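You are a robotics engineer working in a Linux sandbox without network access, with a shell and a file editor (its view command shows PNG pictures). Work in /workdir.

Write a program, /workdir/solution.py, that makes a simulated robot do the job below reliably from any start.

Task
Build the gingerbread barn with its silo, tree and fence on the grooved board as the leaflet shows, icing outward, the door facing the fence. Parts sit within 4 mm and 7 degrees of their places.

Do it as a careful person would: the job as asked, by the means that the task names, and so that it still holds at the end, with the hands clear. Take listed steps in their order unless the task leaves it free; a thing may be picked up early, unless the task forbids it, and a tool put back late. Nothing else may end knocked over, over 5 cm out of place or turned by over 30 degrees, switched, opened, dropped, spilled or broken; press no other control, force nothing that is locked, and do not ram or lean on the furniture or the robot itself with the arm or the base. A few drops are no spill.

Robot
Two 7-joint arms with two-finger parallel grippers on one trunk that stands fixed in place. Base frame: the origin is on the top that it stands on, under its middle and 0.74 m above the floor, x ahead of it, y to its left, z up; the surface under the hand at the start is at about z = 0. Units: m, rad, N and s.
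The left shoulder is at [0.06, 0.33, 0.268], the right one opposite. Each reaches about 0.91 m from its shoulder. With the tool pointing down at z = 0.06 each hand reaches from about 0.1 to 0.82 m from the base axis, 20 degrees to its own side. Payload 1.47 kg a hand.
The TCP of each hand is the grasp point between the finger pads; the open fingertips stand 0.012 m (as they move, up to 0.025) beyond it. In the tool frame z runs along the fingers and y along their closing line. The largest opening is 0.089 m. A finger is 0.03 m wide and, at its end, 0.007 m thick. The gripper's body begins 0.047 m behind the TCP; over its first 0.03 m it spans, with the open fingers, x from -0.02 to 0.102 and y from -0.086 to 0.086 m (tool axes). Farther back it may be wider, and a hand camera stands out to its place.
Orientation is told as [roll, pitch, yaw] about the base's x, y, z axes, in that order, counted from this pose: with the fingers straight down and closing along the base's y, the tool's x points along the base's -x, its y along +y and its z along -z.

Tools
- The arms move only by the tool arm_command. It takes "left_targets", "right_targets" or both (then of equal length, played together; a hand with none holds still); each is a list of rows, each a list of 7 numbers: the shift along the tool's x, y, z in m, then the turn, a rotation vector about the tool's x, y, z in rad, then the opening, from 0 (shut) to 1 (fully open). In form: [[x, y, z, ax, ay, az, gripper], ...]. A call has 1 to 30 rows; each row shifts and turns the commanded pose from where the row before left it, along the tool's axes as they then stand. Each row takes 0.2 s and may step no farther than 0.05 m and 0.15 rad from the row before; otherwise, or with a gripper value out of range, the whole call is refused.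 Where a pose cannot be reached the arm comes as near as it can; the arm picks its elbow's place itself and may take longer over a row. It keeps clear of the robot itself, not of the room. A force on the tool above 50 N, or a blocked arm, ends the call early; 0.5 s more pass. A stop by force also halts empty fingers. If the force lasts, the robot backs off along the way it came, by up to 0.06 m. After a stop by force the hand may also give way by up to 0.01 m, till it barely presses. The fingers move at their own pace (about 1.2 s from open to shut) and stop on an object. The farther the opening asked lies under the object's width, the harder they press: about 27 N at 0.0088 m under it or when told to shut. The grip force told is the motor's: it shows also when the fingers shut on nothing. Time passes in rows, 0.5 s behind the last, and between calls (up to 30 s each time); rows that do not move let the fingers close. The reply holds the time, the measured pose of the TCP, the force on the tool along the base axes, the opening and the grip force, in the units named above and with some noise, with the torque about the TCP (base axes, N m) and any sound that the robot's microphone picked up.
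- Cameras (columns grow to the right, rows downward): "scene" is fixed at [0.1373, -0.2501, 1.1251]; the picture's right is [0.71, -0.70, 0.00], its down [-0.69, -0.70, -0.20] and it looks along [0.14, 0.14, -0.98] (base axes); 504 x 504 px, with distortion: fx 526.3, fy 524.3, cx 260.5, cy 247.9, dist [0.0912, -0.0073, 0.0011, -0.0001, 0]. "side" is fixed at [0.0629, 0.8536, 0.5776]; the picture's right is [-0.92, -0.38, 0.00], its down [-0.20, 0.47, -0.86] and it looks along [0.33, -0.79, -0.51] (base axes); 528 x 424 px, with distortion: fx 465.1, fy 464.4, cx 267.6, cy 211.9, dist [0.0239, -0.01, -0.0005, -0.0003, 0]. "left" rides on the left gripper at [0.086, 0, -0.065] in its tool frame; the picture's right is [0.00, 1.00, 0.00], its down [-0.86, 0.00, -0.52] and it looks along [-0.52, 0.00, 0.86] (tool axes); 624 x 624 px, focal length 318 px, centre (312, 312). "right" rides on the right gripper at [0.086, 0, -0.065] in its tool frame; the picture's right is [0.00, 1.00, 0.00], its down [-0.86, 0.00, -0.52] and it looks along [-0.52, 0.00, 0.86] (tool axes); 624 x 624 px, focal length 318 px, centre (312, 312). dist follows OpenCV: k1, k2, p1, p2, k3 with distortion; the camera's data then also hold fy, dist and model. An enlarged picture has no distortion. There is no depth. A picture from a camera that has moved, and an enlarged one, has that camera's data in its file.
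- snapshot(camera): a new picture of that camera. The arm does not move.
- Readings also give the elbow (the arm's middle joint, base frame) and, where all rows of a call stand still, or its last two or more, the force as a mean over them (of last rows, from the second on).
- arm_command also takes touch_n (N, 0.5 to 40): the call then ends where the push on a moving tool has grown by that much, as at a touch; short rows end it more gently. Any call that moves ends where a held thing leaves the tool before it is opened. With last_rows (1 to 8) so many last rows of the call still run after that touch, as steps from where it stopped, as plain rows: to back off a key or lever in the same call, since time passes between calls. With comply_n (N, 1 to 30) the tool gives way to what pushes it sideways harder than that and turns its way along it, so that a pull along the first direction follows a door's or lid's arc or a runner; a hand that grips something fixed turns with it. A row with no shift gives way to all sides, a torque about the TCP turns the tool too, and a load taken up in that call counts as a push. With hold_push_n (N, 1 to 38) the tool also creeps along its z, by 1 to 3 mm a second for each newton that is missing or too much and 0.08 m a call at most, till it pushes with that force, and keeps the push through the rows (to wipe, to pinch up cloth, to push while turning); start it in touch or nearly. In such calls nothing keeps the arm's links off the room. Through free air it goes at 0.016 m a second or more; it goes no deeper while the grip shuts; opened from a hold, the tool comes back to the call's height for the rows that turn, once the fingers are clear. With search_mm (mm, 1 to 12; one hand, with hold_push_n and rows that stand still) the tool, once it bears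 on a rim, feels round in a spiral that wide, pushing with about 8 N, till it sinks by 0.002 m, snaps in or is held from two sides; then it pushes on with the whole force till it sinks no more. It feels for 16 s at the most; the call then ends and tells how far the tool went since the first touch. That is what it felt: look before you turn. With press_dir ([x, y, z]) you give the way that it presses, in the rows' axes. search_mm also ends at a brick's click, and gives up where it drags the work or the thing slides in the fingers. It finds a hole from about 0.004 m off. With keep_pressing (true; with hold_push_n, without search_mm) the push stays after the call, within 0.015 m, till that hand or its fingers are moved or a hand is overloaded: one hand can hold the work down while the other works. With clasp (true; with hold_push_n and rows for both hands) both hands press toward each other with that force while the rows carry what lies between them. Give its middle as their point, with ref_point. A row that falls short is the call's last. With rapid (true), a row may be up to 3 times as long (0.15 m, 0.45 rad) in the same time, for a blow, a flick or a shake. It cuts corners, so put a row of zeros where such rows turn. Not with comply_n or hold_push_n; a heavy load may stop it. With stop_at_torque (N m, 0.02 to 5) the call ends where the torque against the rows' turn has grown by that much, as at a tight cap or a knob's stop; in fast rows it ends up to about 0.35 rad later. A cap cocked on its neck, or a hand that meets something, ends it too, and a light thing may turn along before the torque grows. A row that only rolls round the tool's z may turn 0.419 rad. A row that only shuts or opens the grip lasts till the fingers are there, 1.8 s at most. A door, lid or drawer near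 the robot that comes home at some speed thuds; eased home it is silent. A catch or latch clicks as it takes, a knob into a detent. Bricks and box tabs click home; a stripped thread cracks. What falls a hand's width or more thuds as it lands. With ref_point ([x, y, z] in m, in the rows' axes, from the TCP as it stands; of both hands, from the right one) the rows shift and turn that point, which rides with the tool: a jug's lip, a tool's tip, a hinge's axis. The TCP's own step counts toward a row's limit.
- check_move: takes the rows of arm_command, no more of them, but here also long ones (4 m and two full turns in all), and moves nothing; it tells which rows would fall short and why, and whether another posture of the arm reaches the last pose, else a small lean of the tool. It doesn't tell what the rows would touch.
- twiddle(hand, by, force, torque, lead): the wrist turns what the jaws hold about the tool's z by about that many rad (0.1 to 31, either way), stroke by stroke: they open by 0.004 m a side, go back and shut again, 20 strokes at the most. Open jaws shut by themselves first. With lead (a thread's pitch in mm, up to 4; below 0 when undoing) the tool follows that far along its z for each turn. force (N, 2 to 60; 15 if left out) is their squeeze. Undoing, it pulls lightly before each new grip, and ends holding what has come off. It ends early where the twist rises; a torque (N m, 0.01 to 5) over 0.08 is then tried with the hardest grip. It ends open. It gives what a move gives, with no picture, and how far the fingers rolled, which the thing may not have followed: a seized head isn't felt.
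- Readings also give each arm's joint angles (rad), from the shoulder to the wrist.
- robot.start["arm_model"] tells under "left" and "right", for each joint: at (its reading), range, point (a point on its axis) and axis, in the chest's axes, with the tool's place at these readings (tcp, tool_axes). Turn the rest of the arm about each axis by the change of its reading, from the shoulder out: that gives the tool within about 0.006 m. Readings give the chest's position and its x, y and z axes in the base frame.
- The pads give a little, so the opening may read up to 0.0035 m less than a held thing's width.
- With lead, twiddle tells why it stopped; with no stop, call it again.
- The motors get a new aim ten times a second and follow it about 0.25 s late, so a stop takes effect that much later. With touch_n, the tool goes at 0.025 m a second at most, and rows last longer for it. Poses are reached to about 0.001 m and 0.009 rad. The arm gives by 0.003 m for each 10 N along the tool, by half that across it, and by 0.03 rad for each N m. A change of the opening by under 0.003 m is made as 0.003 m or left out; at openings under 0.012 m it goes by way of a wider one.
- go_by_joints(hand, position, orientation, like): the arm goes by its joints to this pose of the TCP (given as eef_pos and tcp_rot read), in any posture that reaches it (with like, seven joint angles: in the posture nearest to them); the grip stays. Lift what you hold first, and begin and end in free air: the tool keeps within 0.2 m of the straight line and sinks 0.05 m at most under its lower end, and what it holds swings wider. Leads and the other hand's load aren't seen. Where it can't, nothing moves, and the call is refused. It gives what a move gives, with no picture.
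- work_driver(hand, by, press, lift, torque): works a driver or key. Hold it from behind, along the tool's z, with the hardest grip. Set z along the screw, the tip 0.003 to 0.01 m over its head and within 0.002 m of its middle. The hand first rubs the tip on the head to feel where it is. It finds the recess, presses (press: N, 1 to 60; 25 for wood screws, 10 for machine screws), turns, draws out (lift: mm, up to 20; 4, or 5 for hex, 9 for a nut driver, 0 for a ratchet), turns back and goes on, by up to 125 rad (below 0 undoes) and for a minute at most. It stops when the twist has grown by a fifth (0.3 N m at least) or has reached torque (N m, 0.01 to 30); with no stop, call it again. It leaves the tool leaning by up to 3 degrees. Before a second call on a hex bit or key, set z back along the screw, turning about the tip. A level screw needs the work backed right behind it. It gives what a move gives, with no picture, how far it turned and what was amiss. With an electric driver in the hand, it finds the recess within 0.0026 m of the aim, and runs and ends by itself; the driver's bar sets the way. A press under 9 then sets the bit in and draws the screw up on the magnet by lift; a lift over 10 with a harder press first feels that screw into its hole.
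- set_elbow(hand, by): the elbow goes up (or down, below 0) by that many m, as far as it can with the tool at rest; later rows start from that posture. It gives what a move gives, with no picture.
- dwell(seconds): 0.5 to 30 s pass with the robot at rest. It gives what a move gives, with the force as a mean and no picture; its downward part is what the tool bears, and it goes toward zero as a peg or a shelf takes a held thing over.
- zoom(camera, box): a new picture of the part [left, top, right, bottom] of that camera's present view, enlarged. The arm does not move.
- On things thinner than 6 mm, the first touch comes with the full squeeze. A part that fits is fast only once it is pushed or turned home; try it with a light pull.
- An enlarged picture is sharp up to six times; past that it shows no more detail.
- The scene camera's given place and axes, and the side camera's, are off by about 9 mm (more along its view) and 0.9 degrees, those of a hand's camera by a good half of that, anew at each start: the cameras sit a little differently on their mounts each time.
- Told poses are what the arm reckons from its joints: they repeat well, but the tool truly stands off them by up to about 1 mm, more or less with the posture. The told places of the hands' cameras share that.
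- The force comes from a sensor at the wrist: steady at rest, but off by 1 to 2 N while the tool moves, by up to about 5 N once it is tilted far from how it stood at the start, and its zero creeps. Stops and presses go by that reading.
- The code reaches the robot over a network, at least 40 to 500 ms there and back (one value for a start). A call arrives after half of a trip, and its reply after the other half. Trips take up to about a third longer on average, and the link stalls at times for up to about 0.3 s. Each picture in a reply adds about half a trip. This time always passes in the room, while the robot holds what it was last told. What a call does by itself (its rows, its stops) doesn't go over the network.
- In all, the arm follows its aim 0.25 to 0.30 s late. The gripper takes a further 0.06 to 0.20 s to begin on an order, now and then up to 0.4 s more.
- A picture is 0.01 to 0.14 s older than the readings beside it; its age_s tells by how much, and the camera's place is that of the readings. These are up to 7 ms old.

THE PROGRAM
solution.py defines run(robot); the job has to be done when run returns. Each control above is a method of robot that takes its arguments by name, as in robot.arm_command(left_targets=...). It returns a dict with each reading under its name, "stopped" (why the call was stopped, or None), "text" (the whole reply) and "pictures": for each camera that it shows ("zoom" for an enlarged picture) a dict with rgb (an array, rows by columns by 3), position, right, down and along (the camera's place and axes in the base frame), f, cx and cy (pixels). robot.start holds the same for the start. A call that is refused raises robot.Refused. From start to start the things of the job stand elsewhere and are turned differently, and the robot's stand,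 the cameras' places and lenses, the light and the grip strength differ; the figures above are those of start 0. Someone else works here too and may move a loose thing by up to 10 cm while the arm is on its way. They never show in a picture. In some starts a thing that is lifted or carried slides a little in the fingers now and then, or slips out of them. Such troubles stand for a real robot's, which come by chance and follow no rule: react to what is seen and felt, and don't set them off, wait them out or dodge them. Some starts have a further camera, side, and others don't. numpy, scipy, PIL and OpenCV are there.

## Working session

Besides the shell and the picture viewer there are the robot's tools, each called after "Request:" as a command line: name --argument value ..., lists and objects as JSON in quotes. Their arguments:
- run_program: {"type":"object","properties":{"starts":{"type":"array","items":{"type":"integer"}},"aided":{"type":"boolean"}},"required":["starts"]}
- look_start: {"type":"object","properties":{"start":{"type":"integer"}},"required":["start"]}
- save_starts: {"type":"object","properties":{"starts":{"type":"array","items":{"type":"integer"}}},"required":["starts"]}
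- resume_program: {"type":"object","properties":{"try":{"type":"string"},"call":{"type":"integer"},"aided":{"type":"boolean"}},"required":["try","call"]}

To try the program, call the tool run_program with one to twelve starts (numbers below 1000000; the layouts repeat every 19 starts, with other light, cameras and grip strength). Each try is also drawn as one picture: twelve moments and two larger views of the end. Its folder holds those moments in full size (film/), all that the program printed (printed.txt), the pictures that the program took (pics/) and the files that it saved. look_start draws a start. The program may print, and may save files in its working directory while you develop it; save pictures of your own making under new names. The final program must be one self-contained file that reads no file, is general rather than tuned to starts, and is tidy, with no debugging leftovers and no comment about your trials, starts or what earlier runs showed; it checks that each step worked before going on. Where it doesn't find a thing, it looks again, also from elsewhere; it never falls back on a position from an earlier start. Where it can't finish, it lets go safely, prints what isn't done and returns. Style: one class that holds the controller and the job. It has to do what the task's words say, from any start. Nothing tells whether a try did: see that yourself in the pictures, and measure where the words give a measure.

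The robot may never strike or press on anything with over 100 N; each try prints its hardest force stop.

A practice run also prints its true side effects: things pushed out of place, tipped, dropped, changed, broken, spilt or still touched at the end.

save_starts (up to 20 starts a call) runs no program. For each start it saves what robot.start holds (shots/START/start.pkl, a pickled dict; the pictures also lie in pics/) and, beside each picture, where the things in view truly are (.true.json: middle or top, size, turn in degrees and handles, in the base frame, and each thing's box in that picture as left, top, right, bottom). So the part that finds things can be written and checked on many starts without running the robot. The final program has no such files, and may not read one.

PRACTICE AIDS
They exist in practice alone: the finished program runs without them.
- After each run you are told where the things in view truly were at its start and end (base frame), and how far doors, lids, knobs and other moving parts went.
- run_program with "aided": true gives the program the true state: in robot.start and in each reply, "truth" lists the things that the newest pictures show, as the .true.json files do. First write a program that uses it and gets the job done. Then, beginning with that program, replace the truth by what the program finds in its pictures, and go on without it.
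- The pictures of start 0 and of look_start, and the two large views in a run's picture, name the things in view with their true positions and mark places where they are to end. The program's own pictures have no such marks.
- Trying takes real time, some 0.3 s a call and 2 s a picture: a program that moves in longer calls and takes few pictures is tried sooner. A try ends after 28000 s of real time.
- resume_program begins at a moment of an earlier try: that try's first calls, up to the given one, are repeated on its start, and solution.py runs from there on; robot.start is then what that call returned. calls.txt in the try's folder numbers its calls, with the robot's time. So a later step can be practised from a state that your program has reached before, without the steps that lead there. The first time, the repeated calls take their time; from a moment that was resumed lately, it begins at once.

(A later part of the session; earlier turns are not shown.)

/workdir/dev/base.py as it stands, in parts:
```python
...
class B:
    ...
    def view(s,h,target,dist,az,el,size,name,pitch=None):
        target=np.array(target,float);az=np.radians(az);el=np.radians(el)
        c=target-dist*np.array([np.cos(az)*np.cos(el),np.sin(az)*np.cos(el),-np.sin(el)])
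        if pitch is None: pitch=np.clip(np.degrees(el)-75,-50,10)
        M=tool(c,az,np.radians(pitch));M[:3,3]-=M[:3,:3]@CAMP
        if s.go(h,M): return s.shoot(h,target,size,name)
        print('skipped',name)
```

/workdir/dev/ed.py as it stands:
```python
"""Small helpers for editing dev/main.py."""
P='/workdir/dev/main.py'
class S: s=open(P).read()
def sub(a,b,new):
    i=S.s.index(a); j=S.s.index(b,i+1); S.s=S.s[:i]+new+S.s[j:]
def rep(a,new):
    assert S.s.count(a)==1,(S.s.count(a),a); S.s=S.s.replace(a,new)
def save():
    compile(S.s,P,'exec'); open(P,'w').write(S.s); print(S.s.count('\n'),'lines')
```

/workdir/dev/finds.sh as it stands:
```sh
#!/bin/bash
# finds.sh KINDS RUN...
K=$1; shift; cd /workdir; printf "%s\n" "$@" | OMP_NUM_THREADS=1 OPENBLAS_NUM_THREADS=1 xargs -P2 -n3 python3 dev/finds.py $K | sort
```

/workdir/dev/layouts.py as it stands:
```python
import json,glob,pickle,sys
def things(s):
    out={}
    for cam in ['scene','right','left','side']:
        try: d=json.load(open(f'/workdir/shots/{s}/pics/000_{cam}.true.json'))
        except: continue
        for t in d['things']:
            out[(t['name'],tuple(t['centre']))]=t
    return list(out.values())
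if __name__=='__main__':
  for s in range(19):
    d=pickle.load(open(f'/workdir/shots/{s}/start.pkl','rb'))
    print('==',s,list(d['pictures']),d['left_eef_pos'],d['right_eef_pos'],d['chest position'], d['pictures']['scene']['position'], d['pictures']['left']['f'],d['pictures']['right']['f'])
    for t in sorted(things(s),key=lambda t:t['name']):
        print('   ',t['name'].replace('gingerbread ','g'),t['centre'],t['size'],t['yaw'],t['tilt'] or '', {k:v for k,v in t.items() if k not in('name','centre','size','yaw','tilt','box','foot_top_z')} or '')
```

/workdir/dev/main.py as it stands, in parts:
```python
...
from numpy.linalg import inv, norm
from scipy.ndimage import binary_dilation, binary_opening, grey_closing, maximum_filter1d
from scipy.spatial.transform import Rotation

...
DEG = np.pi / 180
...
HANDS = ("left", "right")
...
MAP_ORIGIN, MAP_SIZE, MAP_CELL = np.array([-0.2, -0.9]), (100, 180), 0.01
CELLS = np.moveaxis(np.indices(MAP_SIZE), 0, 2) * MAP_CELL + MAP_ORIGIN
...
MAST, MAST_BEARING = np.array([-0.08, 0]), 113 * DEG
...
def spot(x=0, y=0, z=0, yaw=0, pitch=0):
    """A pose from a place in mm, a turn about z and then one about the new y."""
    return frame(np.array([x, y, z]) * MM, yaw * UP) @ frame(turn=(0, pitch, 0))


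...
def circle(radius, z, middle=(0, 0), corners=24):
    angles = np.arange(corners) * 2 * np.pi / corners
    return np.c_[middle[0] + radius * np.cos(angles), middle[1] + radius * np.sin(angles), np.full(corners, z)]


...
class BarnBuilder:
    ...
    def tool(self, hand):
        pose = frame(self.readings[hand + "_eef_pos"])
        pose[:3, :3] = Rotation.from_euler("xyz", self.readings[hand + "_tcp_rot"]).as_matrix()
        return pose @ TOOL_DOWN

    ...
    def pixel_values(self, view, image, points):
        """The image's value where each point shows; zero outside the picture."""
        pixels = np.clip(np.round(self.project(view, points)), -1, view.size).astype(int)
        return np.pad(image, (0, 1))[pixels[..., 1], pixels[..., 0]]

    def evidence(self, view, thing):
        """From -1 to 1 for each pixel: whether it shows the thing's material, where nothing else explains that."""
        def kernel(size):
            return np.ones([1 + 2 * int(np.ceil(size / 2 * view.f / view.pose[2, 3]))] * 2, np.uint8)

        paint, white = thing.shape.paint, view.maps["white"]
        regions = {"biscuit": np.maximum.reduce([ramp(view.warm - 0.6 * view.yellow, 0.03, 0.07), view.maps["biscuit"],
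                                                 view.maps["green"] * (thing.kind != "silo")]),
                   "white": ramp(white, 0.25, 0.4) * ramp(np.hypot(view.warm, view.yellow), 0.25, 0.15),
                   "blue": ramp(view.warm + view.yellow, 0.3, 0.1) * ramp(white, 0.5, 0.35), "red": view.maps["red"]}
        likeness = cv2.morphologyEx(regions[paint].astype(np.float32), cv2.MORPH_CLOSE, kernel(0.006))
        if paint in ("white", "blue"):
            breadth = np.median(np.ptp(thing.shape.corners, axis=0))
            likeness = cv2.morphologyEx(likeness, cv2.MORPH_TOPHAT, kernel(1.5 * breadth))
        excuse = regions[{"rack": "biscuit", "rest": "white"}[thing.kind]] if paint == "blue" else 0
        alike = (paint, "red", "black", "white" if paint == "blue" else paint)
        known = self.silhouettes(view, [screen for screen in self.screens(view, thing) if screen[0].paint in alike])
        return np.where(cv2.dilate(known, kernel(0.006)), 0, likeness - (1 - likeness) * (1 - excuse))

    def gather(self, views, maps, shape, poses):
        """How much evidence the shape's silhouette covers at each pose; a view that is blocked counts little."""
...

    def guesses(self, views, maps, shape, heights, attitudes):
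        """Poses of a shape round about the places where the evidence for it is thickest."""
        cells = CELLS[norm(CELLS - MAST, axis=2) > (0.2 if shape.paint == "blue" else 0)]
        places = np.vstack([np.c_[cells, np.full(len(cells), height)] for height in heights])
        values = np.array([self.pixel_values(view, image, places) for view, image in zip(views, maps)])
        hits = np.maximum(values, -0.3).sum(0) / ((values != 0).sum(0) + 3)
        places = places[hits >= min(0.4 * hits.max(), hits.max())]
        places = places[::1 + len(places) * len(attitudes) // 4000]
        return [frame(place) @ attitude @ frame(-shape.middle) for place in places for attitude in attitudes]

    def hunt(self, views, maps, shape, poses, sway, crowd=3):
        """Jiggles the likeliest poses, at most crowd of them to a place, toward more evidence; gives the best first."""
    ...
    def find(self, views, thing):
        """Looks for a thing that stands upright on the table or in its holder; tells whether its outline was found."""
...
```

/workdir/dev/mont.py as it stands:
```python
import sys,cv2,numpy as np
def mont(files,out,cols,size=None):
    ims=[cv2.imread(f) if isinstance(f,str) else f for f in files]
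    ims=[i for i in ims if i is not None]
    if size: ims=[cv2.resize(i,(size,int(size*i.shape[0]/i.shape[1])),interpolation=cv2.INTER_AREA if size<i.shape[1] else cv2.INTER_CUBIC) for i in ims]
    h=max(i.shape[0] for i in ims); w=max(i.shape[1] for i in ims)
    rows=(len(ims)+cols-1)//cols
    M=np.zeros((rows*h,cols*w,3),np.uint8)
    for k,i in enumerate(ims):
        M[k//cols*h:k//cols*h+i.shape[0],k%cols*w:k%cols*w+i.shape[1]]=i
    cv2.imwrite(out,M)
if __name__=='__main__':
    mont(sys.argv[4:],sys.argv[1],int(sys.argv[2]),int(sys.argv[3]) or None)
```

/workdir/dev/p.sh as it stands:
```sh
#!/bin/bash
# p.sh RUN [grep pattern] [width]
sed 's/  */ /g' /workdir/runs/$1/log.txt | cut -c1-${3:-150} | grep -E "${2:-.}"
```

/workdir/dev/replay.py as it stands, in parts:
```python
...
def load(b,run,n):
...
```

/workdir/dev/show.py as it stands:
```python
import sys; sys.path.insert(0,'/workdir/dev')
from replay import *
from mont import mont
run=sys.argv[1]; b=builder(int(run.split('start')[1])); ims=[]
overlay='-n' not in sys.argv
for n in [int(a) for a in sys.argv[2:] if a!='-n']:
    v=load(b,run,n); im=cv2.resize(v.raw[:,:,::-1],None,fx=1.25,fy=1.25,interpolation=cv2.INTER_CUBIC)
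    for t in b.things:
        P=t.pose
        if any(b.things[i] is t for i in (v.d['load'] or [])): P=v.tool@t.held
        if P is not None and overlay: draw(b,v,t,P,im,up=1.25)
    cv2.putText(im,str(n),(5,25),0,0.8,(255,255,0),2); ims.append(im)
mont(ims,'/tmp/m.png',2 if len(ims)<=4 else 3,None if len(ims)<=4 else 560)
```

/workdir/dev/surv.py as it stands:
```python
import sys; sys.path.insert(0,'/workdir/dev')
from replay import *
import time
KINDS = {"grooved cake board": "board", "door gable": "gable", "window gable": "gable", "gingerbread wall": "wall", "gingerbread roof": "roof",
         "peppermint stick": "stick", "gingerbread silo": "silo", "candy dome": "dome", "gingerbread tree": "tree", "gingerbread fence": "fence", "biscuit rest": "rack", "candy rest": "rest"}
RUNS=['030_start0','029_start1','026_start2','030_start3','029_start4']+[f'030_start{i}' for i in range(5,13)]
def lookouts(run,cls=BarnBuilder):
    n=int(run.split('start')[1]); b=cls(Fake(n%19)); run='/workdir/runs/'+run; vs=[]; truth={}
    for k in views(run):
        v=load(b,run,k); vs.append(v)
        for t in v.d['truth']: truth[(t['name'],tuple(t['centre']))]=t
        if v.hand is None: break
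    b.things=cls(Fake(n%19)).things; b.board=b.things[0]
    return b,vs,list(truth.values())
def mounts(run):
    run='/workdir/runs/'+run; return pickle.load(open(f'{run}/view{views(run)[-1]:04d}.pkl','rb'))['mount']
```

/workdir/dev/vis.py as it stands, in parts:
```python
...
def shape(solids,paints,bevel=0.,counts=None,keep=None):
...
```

```bash
cd /workdir && cat > /tmp/t1.py <<'EOF'
import sys; sys.path.insert(0,'/workdir/dev')
from surv import *
from layouts import things
ims=[]
for run in ('034_start2','039_start30','039_start27'):
    b,vs,truth=lookouts(run); m=mounts(run); T=things(int(run.split('start')[1])%19)
    for v in vs:
        if v.hand: v.pose=v.tool@m[v.hand]
    for th in b.things[:3]: b.find(vs,th)
    t=[t for t in T if t['name']=='peppermint stick'][0]; th=b.things[3]
    pose=spot(t['centre'][0]*1000,t['centre'][1]*1000,0,t['yaw']*DEG)
    maps=[b.evidence(v,th) for v in vs]
    print(run,pose[:2,3],b.gather(vs,maps,th.shape,pose[None]))
    places=np.dstack([CELLS,np.full(MAP_SIZE,0.0096)])
    values=np.array([b.pixel_values(v,e,places) for v,e in zip(vs,maps)])
    hits=np.maximum(values,-0.3).sum(0)/((values!=0).sum(0)+3)
    g=b.guesses(vs,maps,th.shape,[0.0096],[spot(yaw=k*30*DEG) for k in range(6)])
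    print(len(g),hits.max(),min(norm(p[:2,3]-pose[:2,3]) for p in g),[p[:2,3] for p in b.hunt(vs,maps,th.shape,g,[0.008,0.008,0,0,0,0.25],2)])
    im=cv2.applyColorMap(np.clip((hits+0.3)*230,0,255).astype(np.uint8),cv2.COLORMAP_JET); im=cv2.resize(im,None,fx=4,fy=4,interpolation=cv2.INTER_NEAREST)
    c=((pose[:2,3]-MAP_ORIGIN)/MAP_CELL*4).astype(int); cv2.circle(im,(int(c[1]),int(c[0])),25,(255,255,255),1); ims.append(im)
cv2.imwrite('/tmp/m.png',np.vstack(ims))
EOF
python3 /tmp/t1.py
```

```text
034_start2 [0.24 0.06] [1.26]
2010 0.6928571292332241 0.009219544457292908 [array([0.68, 0.13]), array([0.68, 0.13]), array([0.68, 0.13]), array([0.68, 0.14]), array([0.68, 0.11]), array([ 0.55, -0.11]), array([0.68, 0.31]), array([0.68, 0.28]), array([ 0.7 , -0.66])]
039_start30 [0.29 0.55] [0.82]
2550 0.625 0.008246211251235301 [array([ 0.06, -0.55]), array([ 0.06, -0.55]), array([ 0.07, -0.55]), array([ 0.76, -0.09]), array([ 0.76, -0.09]), array([ 0.76, -0.08]), array([ 0.13, -0.57]), array([0.75, 0.61]), array([0.74, 0.74])]
039_start27 [0.41 0.56] [0.83]
876 0.7272727272727273 0.007211102550928093 [array([0.79, 0.64]), array([0.78, 0.65]), array([0.79, 0.65]), array([0.79, 0.65]), array([0.78, 0.62]), array([-0.16,  0.91]), array([-0.16,  0.91]), array([ 0.26, -0.56]), array([-0.11,  0.89])]
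```

View /tmp/m.png

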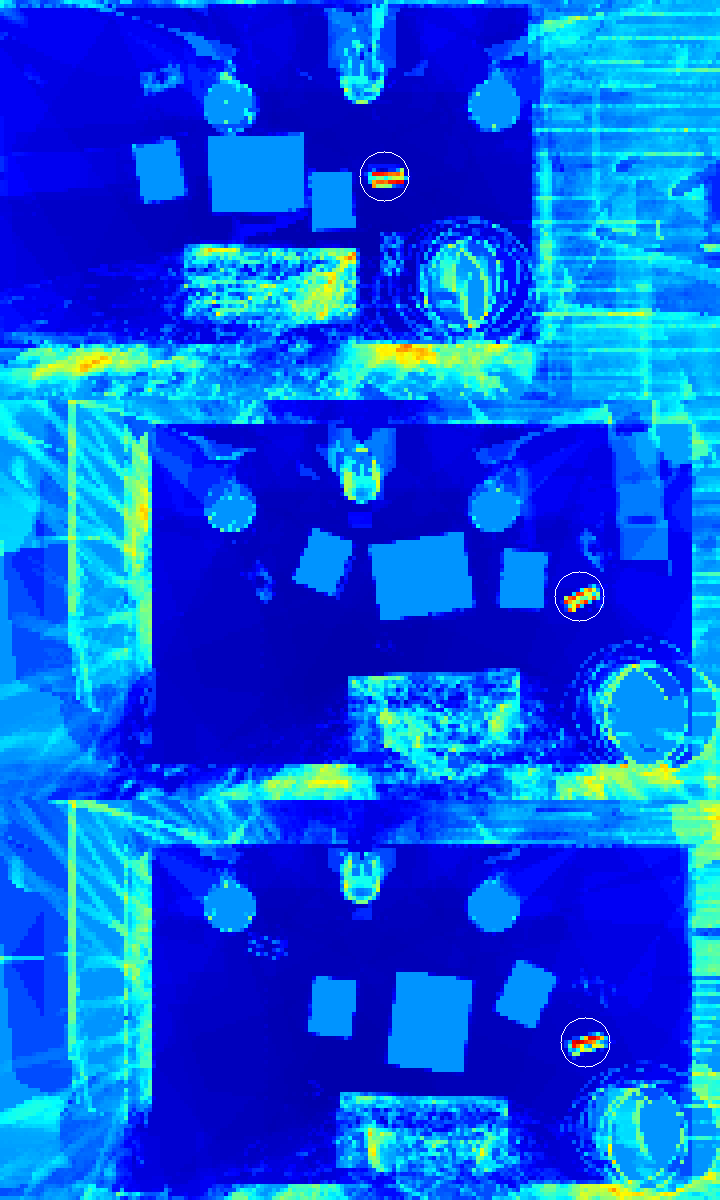

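```bash
cd /workdir && cat > /tmp/e1.py <<'EOF'
import sys; sys.path.insert(0,'/workdir/dev')
from ed import *
sub('''        def kernel(size):''','''        paint, white =''','''        kernel = np.ones([1 + 2 * int(np.ceil(0.003 * view.f / view.pose[2, 3]))] * 2)
''')
sub('''        if paint in ("white", "blue"):
            breadth''','''        excuse =''','')
S.s=S.s.replace("kernel(0.006)","kernel")
sub('''    def guesses(self''','''        places = places[::1 +''','''    def guesses(self, views, maps, shape, heights, attitudes):
        """Poses of a shape at the places where the evidence for it stands out most from that round about."""
        places = np.array([np.dstack([CELLS, np.full(MAP_SIZE, height)]) for height in heights])
        values = np.array([self.pixel_values(view, image, places) for view, image in zip(views, maps)])
        hits = np.maximum(values, -0.3).sum(0) / ((values != 0).sum(0) + 3)
        around = uniform_filter(hits, (1, *[int(3 * shape.radius / MAP_CELL)] * 2), mode="nearest")
        hits -= 2 * np.maximum(around, 0) + (norm(CELLS - MAST, axis=2) < 0.2) * (shape.paint == "blue")
        places = places[hits >= min(0.4 * hits.max(), hits.max())]
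''')
rep('''maximum_filter1d
''','''maximum_filter1d, uniform_filter
''')
save()
EOF
python3 /tmp/e1.py;  R=$(ls runs | grep -E "^(039|033|034)_"); time dev/finds.sh board,rack,rest,stick,dome,roof,silo $R
```

```text
1516 lines
033_start0 boar 4.6/0.70 | rack 2.0/0.63 | rack 2.0/0.56 | rest 1.5/0.86 | stic 0.0/0.97 | dome 3.8/0.85 | roof 3.3/0.70 | roof 3.2/0.41 | silo 2.7/0.46
033_start11 boar 3.9/0.70 | rack 1.7/0.61 | rack 1.7/0.55 | rest 1.5/0.71 | stic 0.0/0.99 | dome 4.2/0.94 | roof 3.4/0.55 | roof 3.4/0.40 | silo 3.0/0.47
033_start13 boar 4.1/0.65 | rack 1.6/0.59 | rack 1.6/0.62 | rest 1.1/0.78 | stic 0.0/0.95 | dome 4.2/0.76 | roof 4.5/0.49 | roof 2.6/0.40 | silo 2.1/0.47
033_start17 boar 4.0/0.65 | rack 1.9/0.69 | rack 1.9/0.57 | rest 1.4/0.71 | stic 0.0/0.97 | dome 3.9/0.96 | roof 3.6/0.52 | roof 3.6/0.34 | silo 1.7/0.43
033_start2 boar 3.6/0.73 | rack 2.1/0.58 | rack 1.3/0.49 | rest 1.5/0.78 | stic 0.0/0.87 | dome 1.5/0.94 | roof 4.2/0.45 | roof 1.2/0.38 | silo 1.1/0.38
033_start9 boar 4.3/0.68 | rack 1.6/0.59 | rack 1.7/0.59 | rest 1.5/0.73 | stic 0.0/0.95 | dome 2.8/0.97 | roof 3.2/0.52 | roof 2.0/0.51 | silo 3.1/0.52
034_start0 boar 4.5/0.70 | rack 2.0/0.59 | rack 2.0/0.58 | rest 1.5/0.85 | stic 0.0/0.96 | dome 3.8/0.98 | roof 3.3/0.76 | roof 3.3/0.37 | silo 2.7/0.44
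034_start1 boar 3.8/0.73 | rack 2.2/0.67 | rack 1.9/0.51 | rest 1.3/0.83 | stic 0.0/0.90 | dome 2.9/0.95 | roof 3.7/0.72 | roof 2.6/0.43 | silo 2.4/0.44
034_start2 boar 3.6/0.72 | rack 2.1/0.57 | rack 1.4/0.49 | rest 1.5/0.67 | stic 0.0/0.81 | dome 1.4/0.93 | roof 4.2/0.53 | roof 1.2/0.38 | silo 1.1/0.36
034_start4 boar 4.4/0.64 | rack 1.8/0.59 | rack 1.8/0.55 | rest 1.2/0.68 | stic 0.0/0.93 | dome 2.8/0.93 | roof 3.6/0.41 | roof 2.4/0.33 | silo 3.2/0.43
039_start22 boar 4.3/0.67 | rack 1.8/0.61 | rack 1.5/0.58 | rest 1.3/0.79 | stic 0.0/0.95 | dome 4.3/0.88 | roof 3.5/0.55 | roof 2.3/0.45 | silo 2.4/0.40
039_start24 boar 4.4/0.70 | rack 1.9/0.60 | rack 1.9/0.60 | rest 1.2/0.71 | stic 0.0/0.97 | dome 3.2/0.83 | roof 4.7/0.43 | roof 4.7/0.38 | silo 2.4/0.45
039_start25 boar 3.9/0.68 | rack 2.1/0.65 | rack 1.9/0.61 | rest 1.3/0.86 | stic 0.0/0.99 | dome 2.7/0.95 | roof 2.9/0.63 | roof 2.9/0.40 | silo 1.5/0.44
039_start26 boar 4.1/0.69 | rack 1.7/0.62 | rack 1.7/0.56 | rest 1.3/0.75 | stic 0.0/0.99 | dome 3.0/0.94 | roof 3.1/0.48 | roof 2.5/0.41 | silo 1.8/0.37
039_start27 boar 4.3/0.68 | rack 1.7/0.62 | rack 1.2/0.53 | rest 0.9/0.73 | stic 0.0/0.98 | dome 4.1/0.90 | roof 3.2/0.54 | roof 2.0/0.52 | silo 3.2/0.41
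039_start28 boar 4.1/0.71 | rack 1.7/0.65 | rack 1.7/0.60 | rest 1.3/0.71 | stic 0.0/0.96 | dome 2.6/0.88 | roof 3.1/0.52 | roof 3.1/0.44 | silo 3.0/0.46
039_start29 boar 4.9/0.75 | rack 1.7/0.67 | rack 1.5/0.61 | rest 1.5/0.80 | stic 0.0/0.96 | dome 3.4/0.92 | roof 2.4/0.44 | roof 2.4/0.33 | silo 2.3/0.51
039_start30 boar 3.8/0.72 | rack 1.5/0.60 | rack 1.4/0.57 | rest 1.2/0.55 | stic 0.0/0.99 | dome 4.2/0.96 | roof 3.7/0.44 | roof 3.7/0.42 | silo 3.2/0.43
real	1m51.063s
user	3m36.095s
sys	0m3.567s
```

```bash
cd /workdir && dev/p.sh 039_start30 "." 260 | sed -n '124,129p;456,464p'; sed -n '585,594p' runs/039_start30/calls.txt; python3 - <<'EOF'
import pickle,numpy as np,glob
np.set_printoptions(precision=2,suppress=True,linewidth=200)
for f in sorted(glob.glob('/workdir/runs/039_start30/state*survey*'))[:3]+sorted(glob.glob('/workdir/runs/039_start28/state*survey*'))[-4:]:
    r=pickle.load(open(f,'rb'))['readings']
    print(f[-30:])
    for h in ('left','right'): print('  ',h,np.array(r[h+'_eef_pos']),np.array(r[h+'_tcp_rot']),np.array(r[h+'_joint angles']),np.array(r[h+'_elbow']))
EOF
```

```text
 [271 check_move] left hand would fall short: row 6, 7, 8, 9, 10 (row 6: the arm would meet the other arm; short by 0.013 m and 0.0 rad; no clear posture reaches the last pose from here)
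 [272 check_move] left hand would fall short: row 7, 8, 9, 10 (row 7: the arm would meet the other arm; short by 0.053 m and 0.175 rad; no clear posture reaches the last pose from here; it does with the tool turned by [-0.489, -0.122, 0.122] rad ab
 [274 check_move] left hand would fall short: row 7, 8, 9, 10 (row 7: the arm would meet the other arm; short by 0.019 m and 0.017 rad; no clear posture reaches the last pose from here; it does with the tool turned by [-0.489, -0.122, 0.122] rad ab
 [275 check_move] left hand would fall short: row 8, 9, 10 (row 8: the arm would meet the other arm; short by 0.069 m and 0.105 rad; no clear posture reaches the last pose from here; it does with the tool turned by [-0.052, 0.244, -0.087] rad about
 [277 check_move] left hand would fall short: row 8, 9, 10 (row 8: the arm would meet the other arm; short by 0.052 m and 0.035 rad; no clear posture reaches the last pose from here; it does with the tool turned by [-0.035, 0.244, -0.087] rad about
 [279 arm_command] stops so far: 1 | stopped in row 17 (left hand): the arm was blocked (arm near the other arm); the commanded pose is now the measured one
[588 t=1096.1] still there rack 0.7097
[588 t=1096.1] still there rest 0.1731
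[588 t=1096.1] hunted 0.05892
[588 t=1096.1] found rest 0.5485 [291.45 547.6 0.14] 25.23
[588 t=1096.1] found rest 0.3737 [292.31 549.73 -0.01] 25.59
 [589 go_by_joints] stops so far: 1
 [590 go_by_joints] stops so far: 1
 [591 go_by_joints] stops so far: 1
 [593 arm_command] stops so far: 2 | stopped in row 11 (left hand): the arm was blocked (arm near the other arm); the commanded pose is now the measured one
585 1092.3 s snapshot
586 1096.1 s go_by_joints
587 1096.3 s snapshot
588 1096.6 s zoom
589 1101.0 s go_by_joints
590 1103.3 s go_by_joints
591 1106.0 s go_by_joints
592 1106.2 s check_move
593 1110.2 s arm_command
594 1111.1 s arm_command
9_start30/state0279_survey.pkl
   left [ 0.09 -0.19  0.24] [-0.01 -0.27 -2.62] [1.05 0.1  0.38 1.92 0.24 1.05 1.83] [0.08 0.25 0.55]
   right [ 0.1  -0.75  0.48] [ 0.   -0.    1.67] [-1.47 -0.07  0.    1.38 -0.    1.83  0.01] [ 0.06 -0.36  0.56]
9_start30/state0551_survey.pkl
   left [0.48 0.27 0.09] [-0.01  0.26  1.61] [ 0.09  0.06 -0.05  2.42  0.42  0.69 -1.82] [0.13 0.33 0.56]
   right [ 0.1  -0.75  0.48] [0.   0.   1.68] [-1.4  -0.07 -0.07  1.38 -0.01  1.83  0.  ] [ 0.06 -0.36  0.56]
9_start30/state0593_survey.pkl
   left [0.1  0.69 0.47] [ 0.    0.   -1.67] [-1.41 -0.28 -0.05  1.63 -0.01  1.8   0.01] [0.05 0.3  0.56]
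   right [0.15 0.14 0.34] [-0.01 -0.07 -0.02] [ 1.27 -0.    0.14  1.72 -0.07  1.42 -1.7 ] [ 0.07 -0.28  0.56]
9_start28/state1778_survey.pkl
   left [0.48 0.24 0.08] [0.01 0.01 1.5 ] [ 0.19  0.09  0.01  2.4   0.02  0.66 -1.45] [0.14 0.31 0.56]
   right [ 0.1  -0.75  0.48] [ 0.   -0.    1.68] [-1.58 -0.07  0.1   1.38  0.    1.83 -0.01] [ 0.06 -0.36  0.56]
9_start28/state2001_survey.pkl
   left [0.11 0.75 0.48] [ 0.   -0.   -1.68] [-1.45 -0.07 -0.02  1.38  0.    1.83  0.  ] [0.06 0.36 0.56]
   right [0.09 0.19 0.23] [ 0.01 -0.28  2.73] [0.96 0.14 0.46 1.92 0.25 1.04 1.71] [ 0.09 -0.24  0.55]
9_start28/state2261_survey.pkl
   left [0.11 0.75 0.48] [ 0.   -0.   -1.67] [-1.46 -0.06  0.    1.37  0.    1.84  0.01] [0.06 0.36 0.56]
   right [ 0.1  -0.75  0.48] [-0.    0.    1.67] [-1.36 -0.07 -0.1   1.38 -0.01  1.83  0.01] [ 0.06 -0.36  0.56]
9_start28/state2473_survey.pkl
   left [0.43 0.14 0.21] [ 0.   -0.11  2.26] [ 0.57 -0.07 -0.07  2.16 -0.05  1.15 -0.35] [0.09 0.32 0.56]
   right [ 0.1  -0.75  0.48] [ 0.   -0.    1.68] [-1.43 -0.07 -0.03  1.38 -0.01  1.83  0.  ] [ 0.06 -0.36  0.56]
```

```bash
cd /workdir && dev/p.sh 039_start28 "^\[(47[0-9]|48[0-9]|49[0-9]|50[0-9]|51[0-9]|63[0-9]) " 150 | grep -v slide; ls runs/039_start28/view0{49,50,51,62,63}* | xargs -n1 basename | tr '\n' ' '
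```

```text
[474 t=850.3] plan roof left 0 1.579 0
[477 t=856.2] refine roof 1 [-0.17 1.79 -1.71] [ 1.7 -0.99 -0.2 ]
[481 t=862.9] gripped roof 18.7 6.7
[485 t=870.1] refine board 0.7104 [ 2.95 0.87 -0.32] [-2.4 -1.4 -1.15]
[486 t=870.1] in hand roof 1 [-0.12 -0.47 -0.14] [ 2.79 -5.47 2.22]
[486 t=870.1] near seat 0.7 [-0.19 -0.29 -0. ]
[488 t=873.4] in hand roof 0.9846 [-0.21 -0.15 0.01] [ 0.11 -8.18 -11.53]
[488 t=873.4] near seat 0.2574 [-0.12 0.45 0. ]
[490 t=875.5] in hand roof 0.7846 [-0.26 -0.19 -0.03] [ 0.26 -6.72 -9.72]
[490 t=875.5] near seat 0.2476 [-0.02 0.07 0. ]
[491 t=880.8] lowered roof 0 True 0.2275 [0. 0. 0.] [ 1.22 -0.41 0.23]
[495 t=885.1] refine board 0.5378 [0.41 0.07 0.21] [ 0.33 -0.78 1.09]
[499 t=892.5] plan stick left 0 3.184 0
[502 t=896.9] refine stick 0.9403 [-0.29 1.15 0.05] [-0.04 0.01 2.21]
[506 t=903.5] gripped stick 11.2 12.5
[510 t=912.0] refine board 0.8529 [-0.85 0.27 -0.25] [ 1.04 0.55 -0.06]
[511 t=912.0] in hand stick 0.8864 [0.03 0.71 0.04] [-1.33 1.17 0.38]
[511 t=912.0] near seat 1 [ 0.02 -0.05 -0. ]
[513 t=915.4] in hand stick 0.8919 [0.03 0.74 0.03] [-1.4 1.4 0.2]
[513 t=915.4] near seat 0.9265 [ 0.61 0.44 -0. ]
[514 t=920.9] lowered stick 0 True 1.659 [0. 0. 0.] [-0.25 -0.28 1.66]
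[518 t=925.3] refine board 0.5362 [-0.43 -1.19 0.56] [0.77 0.18 6.76]
[518 t=925.3] inspect stick 0.9839 [-0.3 0.65 0.18] [12.02 0.01 -0.18]
[638 t=1144.1] refine board 0.5286 [-0.75 -0.32 -0.56] [-2.43 6.69 -2.54]
[638 t=1144.1] inspect tree 0.7509 [ 1. -0.41 0.38] [-0.18 0.93 0.82]
[638 t=1144.1] inspect fence 0.8743 [-0.95 0.48 0.71] [3.54 0.36 0.96]
[638 t=1144.1] inspect dome 0.887 [0.03 1.02 0.78] [16.64 0.01 -2.59]
[638 t=1144.1] inspect stick 0.8476 [-1.26 1.03 1.94] [-17.04 -0.29 9.64]
[638 t=1144.1] inspect roof 0.2598 [ 0.25 -0.82 1.68] [23.73 -0.31 64.19]
[638 t=1144.1] inspect roof 0.8179 [ 1.24 -0.03 0.43] [-3.71 0.32 -2.23]
[638 t=1144.1] TROUBLE the roof did not stay in its place
view0490.pkl view0495.pkl view0502.pkl view0510.pkl view0511.pkl view0513.pkl view0518.pkl view0621.pkl view0626.pkl view0629.pkl view0632.pkl view0638.pkl 
```

```bash
cd /workdir && python3 dev/show.py runs/039_start28 495 626 629 632 638 518
```

```text
(no output)
```

View /tmp/m.png

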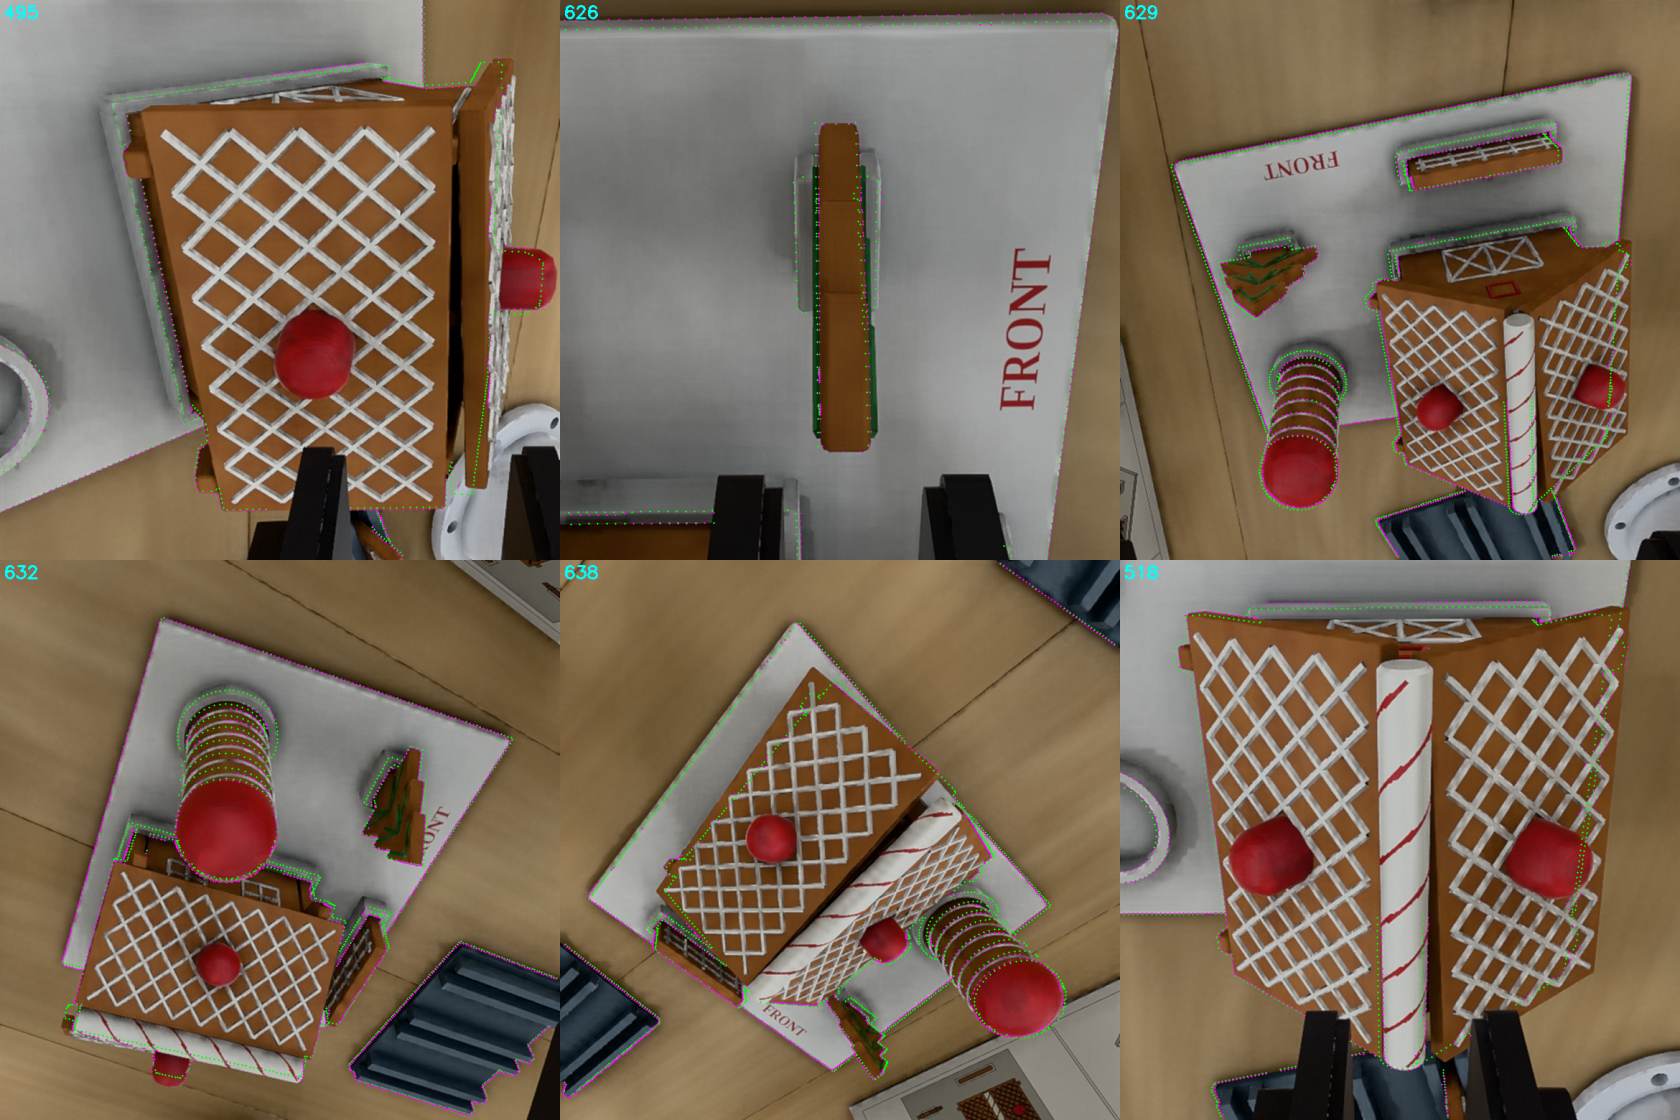

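```bash
cd /workdir && dev/p.sh 039_start28 "^\[(45[0-9]|46[0-9]) " 150 | grep -v slide; python3 dev/show.py runs/039_start28 459 462 467 485 488 490
```

```text
[450 t=806.7] refine roof 0.9714 [ 0.18 0.45 -0.38] [ 1.9 0.75 -0.72]
[454 t=812.7] gripped roof 18.7 6.8
[459 t=821.1] refine board 0.6265 [-2.86 -1.84 -0.05] [-0.18 -0.63 0.54]
[460 t=821.1] in hand roof 0.8672 [-0.07 -0.47 -0.08] [8.87 2.96 1.52]
[460 t=821.1] near seat 0.7341 [-0.05 0.04 0. ]
[462 t=824.7] in hand roof 0.945 [-0.09 -0.49 -0.07] [9.1 3.31 1.37]
[462 t=824.7] near seat 0.5992 [-0.1 0.3 -0. ]
[463 t=830.0] lowered roof 0 True 1.629 [0. 0. 0.] [-1.47 0.33 1.63]
[467 t=834.4] refine board 0.585 [ 0.72 0.07 -0.05] [-0.45 -0.18 0.88]
[467 t=834.4] inspect roof 0.8167 [-0.36 -1.2 0.6 ] [-2.53 0.22 21.01]
```

View /tmp/m.png

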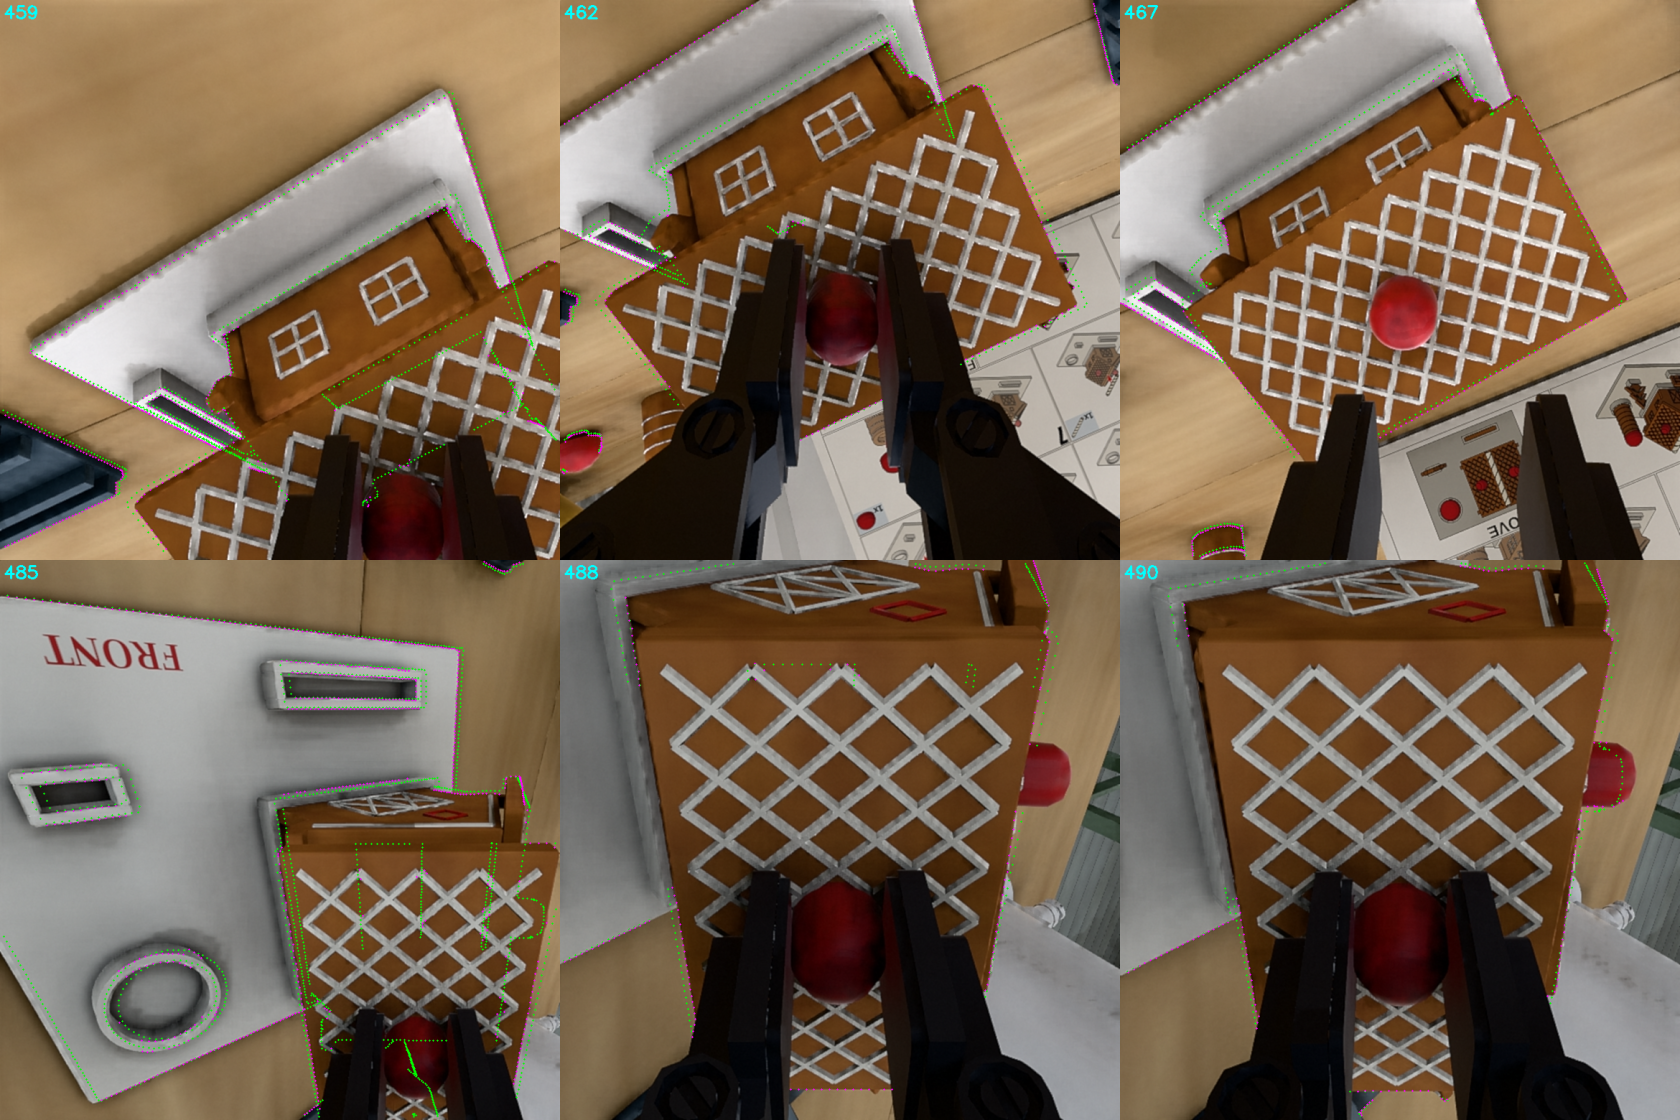

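```bash
cd /workdir && cat > dev/boarderr.py <<'EOF'
import sys; sys.path.insert(0,'/workdir/dev')
from surv import *
from layouts import things
for run in sys.argv[1:]:
    T=[t for t in things(int(run.split('start')[1])%19) if 'board' in t['name']][0]; out=[]
    for f in sorted(glob.glob(f'/workdir/runs/{run}/state*.pkl'))[:13]:
        st=pickle.load(open(f,'rb')); p=st['things'][0].pose; e=(p[:3,3]-[*T['centre'][:2],0])*1000
        hand=min(HANDS,key=lambda h:norm(np.array(st['readings'][h+'_eef_pos'])-p[:3,3]))
        out.append(f"{hand[0]}({e[0]:.1f},{e[1]:.1f},{e[2]:.1f})")
    print(run[-2:],' '.join(out))
EOF
python3 dev/boarderr.py $(ls runs | grep 039_); for r in runs/039*; do grep -h calibrated $r/log.txt | sed 's/  */ /g' | cut -c1-130; done; for r in runs/039*; do grep -hE "(lowered|inspect) roof" $r/log.txt | head -6| sed 's/  */ /g' | awk '{printf "%s %s %s %s | ", substr($3,1,3),$(NF-2),$(NF-1),$NF} END {print ""}' ; done | head -0
```

```text
22 l(-0.2,-0.5,-0.0) r(-0.2,-0.6,-0.1) l(0.5,0.1,-0.1) r(-0.5,0.1,0.1) r(-0.1,-0.7,0.0) r(-0.1,-0.1,-0.4) l(0.1,-0.2,-0.2) l(0.1,-0.1,0.1) l(0.2,0.0,0.0) l(0.0,-0.5,0.1) l(0.6,0.4,0.1)
24 l(0.3,0.7,0.0) l(0.8,0.1,0.4) l(1.0,0.3,0.1) l(1.1,-0.1,0.2) l(0.9,0.1,0.0) r(0.6,0.8,0.5) l(0.8,0.2,-0.1) l(1.3,-0.1,0.2) r(0.8,0.1,-0.0) l(0.3,-0.3,0.1) l(1.4,-0.1,-0.0)
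25 l(-0.2,-0.4,-0.0) r(0.2,-0.4,0.1) l(0.1,-0.8,0.3) l(0.5,-0.6,-0.1) r(-0.1,-0.7,-0.0) l(-0.5,-1.6,0.6) r(0.2,-0.3,0.1) l(0.2,-0.3,0.1) l(0.0,-0.5,0.2) l(0.0,-0.5,0.2) l(0.2,-0.6,0.1) l(0.2,-0.6,0.1) l(-0.1,-0.6,0.1)
26 r(0.3,-1.0,-0.0) r(0.1,-1.3,-0.2) l(-0.1,-1.0,0.0) r(-0.4,-0.6,-0.1) r(0.3,-0.8,-0.0) r(0.4,-0.1,-0.4) l(0.6,-0.4,-0.3) l(-0.1,-0.6,-0.0) l(0.6,-1.0,0.0) r(-0.0,-0.3,0.0) r(-0.6,0.0,0.0)
27 l(0.8,-0.8,-0.0) l(-0.5,-0.5,-0.2) l(-0.4,-0.1,-0.4) l(0.0,-0.7,-0.0) l(0.3,-0.2,-0.0) l(0.8,-0.9,-0.6) l(0.0,-0.8,-0.1) l(0.8,-0.3,-0.2) l(0.2,-0.4,-0.0) l(0.2,-0.5,-0.0) l(0.3,-0.3,0.1)
28 l(0.2,-1.0,-0.0) r(0.4,-1.2,0.0) l(-0.0,-0.6,-0.6) r(0.6,-0.6,0.0) l(-0.1,-0.0,0.1) l(-0.1,-0.0,0.1) r(-0.3,0.1,0.1) r(-2.6,-1.4,0.1) l(0.6,-0.7,-0.1) l(-0.0,-1.2,0.2) r(0.6,-1.9,0.4) r(0.0,-1.4,0.0) l(0.2,-0.7,-0.1)
29 l(0.2,1.3,-0.0) l(-0.0,0.5,0.0) r(0.3,1.1,-0.4) l(-0.2,0.1,0.1) l(0.3,0.4,-0.1) r(-0.1,0.4,-0.5) l(0.5,0.4,-0.2) l(0.2,-0.0,0.0) r(-0.3,1.4,0.1) r(-0.0,1.6,0.0) r(-0.1,0.5,0.0)
30 l(0.3,-1.0,-0.0) l(0.3,-1.0,-0.0) l(-0.3,0.3,-0.3) l(-0.1,0.2,-0.3) l(-0.5,0.3,-0.1) r(0.4,-0.8,0.2) l(0.1,0.1,-0.4) l(0.2,0.4,-0.2) l(0.2,0.4,-0.2) r(0.2,0.4,-0.2) r(0.2,0.4,-0.2) r(0.2,0.4,-0.2) r(0.2,0.4,-0.2)
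[70 t=139.8] calibrated left 6 0.875 [-4.5 -2.19 -0. -0.01 -0. 3.44 4.3 -0.73 4.55 -7.78 -2.97 -5.91]
[103 t=202.6] calibrated right 6 0.9358 [ 0.54 0.21 -0.02 0.02 -0.01 -1.15 -2.03 -0.47 -2.56 1.99 -7.52 -0.7 ]
[70 t=121.0] calibrated left 6 0.8522 [ 1.81 -4.65 0.01 0.01 -0.05 10.31 -3.79 3.1 10.71 2.43 7.52 -2.6 ]
[94 t=159.5] calibrated right 6 0.8783 [ -0.66 -0.6 0.01 0.02 -0.06 1.16 3.07 -2.58 3.53 0.98 -1.54 -10.67]
[70 t=133.0] calibrated left 6 0.909 [-5.46 -0.59 -0.03 -0.03 -0.03 4.02 -2.91 4.23 -5.45 1.24 -4.78 -6.61]
[102 t=191.9] calibrated right 6 0.8673 [-0.06 0.4 -0.01 -0.03 -0.04 1.13 -1.93 0.29 -4.04 -2.54 -5.15 5.83]
[70 t=140.6] calibrated left 6 0.8678 [ -4.93 3.09 -0.03 -0.01 0.04 -9.94 4.09 -1.17 -12.97 -6.91 1.78 -1.33]
[104 t=209.9] calibrated right 6 0.8556 [ 0.09 0.29 -0.01 -0.01 0.03 -0.3 -1.79 1.1 -8.61 5.63 0.65 2.34]
[71 t=122.6] calibrated left 6 0.8778 [ 4.21 1.61 -0.01 -0.02 -0.03 3.61 -1.86 -1.61 -1.78 5.88 2.02 -3.02]
[100 t=165.5] calibrated right 6 0.904 [ 0.18 -0.45 -0.01 -0. -0.05 0.89 4.75 -1.18 -5.65 1.83 -0.44 6.34]
[68 t=116.4] calibrated left 6 0.8357 [-1.87 0.37 -0.01 -0.04 -0. 3.49 -3.35 0.76 -2.79 -1.87 -9.89 6.75]
[98 t=163.4] calibrated right 6 0.8412 [-0.04 -1.27 0. -0.03 -0.03 0.71 -1.23 1.78 5.7 4.18 2.99 -1.69]
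[65 t=115.1] calibrated left 6 0.9208 [ 5.39 -4.4 0. -0.04 -0.01 -4.98 1.16 0.92 -1.17 -6.06 5.28 9.34]
[90 t=158.1] calibrated right 6 0.9165 [-0.78 -0.16 -0.01 -0.04 0.03 1.52 1.35 -3.69 -6.28 -1.53 -1.47 0.56]
[71 t=128.9] calibrated left 6 0.8606 [-6.27 5.24 0. 0.01 0. 4.77 1.46 2.3 -1.71 -6.06 9.82 0.68]
[106 t=184.2] calibrated right 6 0.9183 [ 1.58 -0.17 -0.01 0.02 -0.01 -1.35 3.34 1.46 -7.36 -1.09 -1.81 0.7 ]
```

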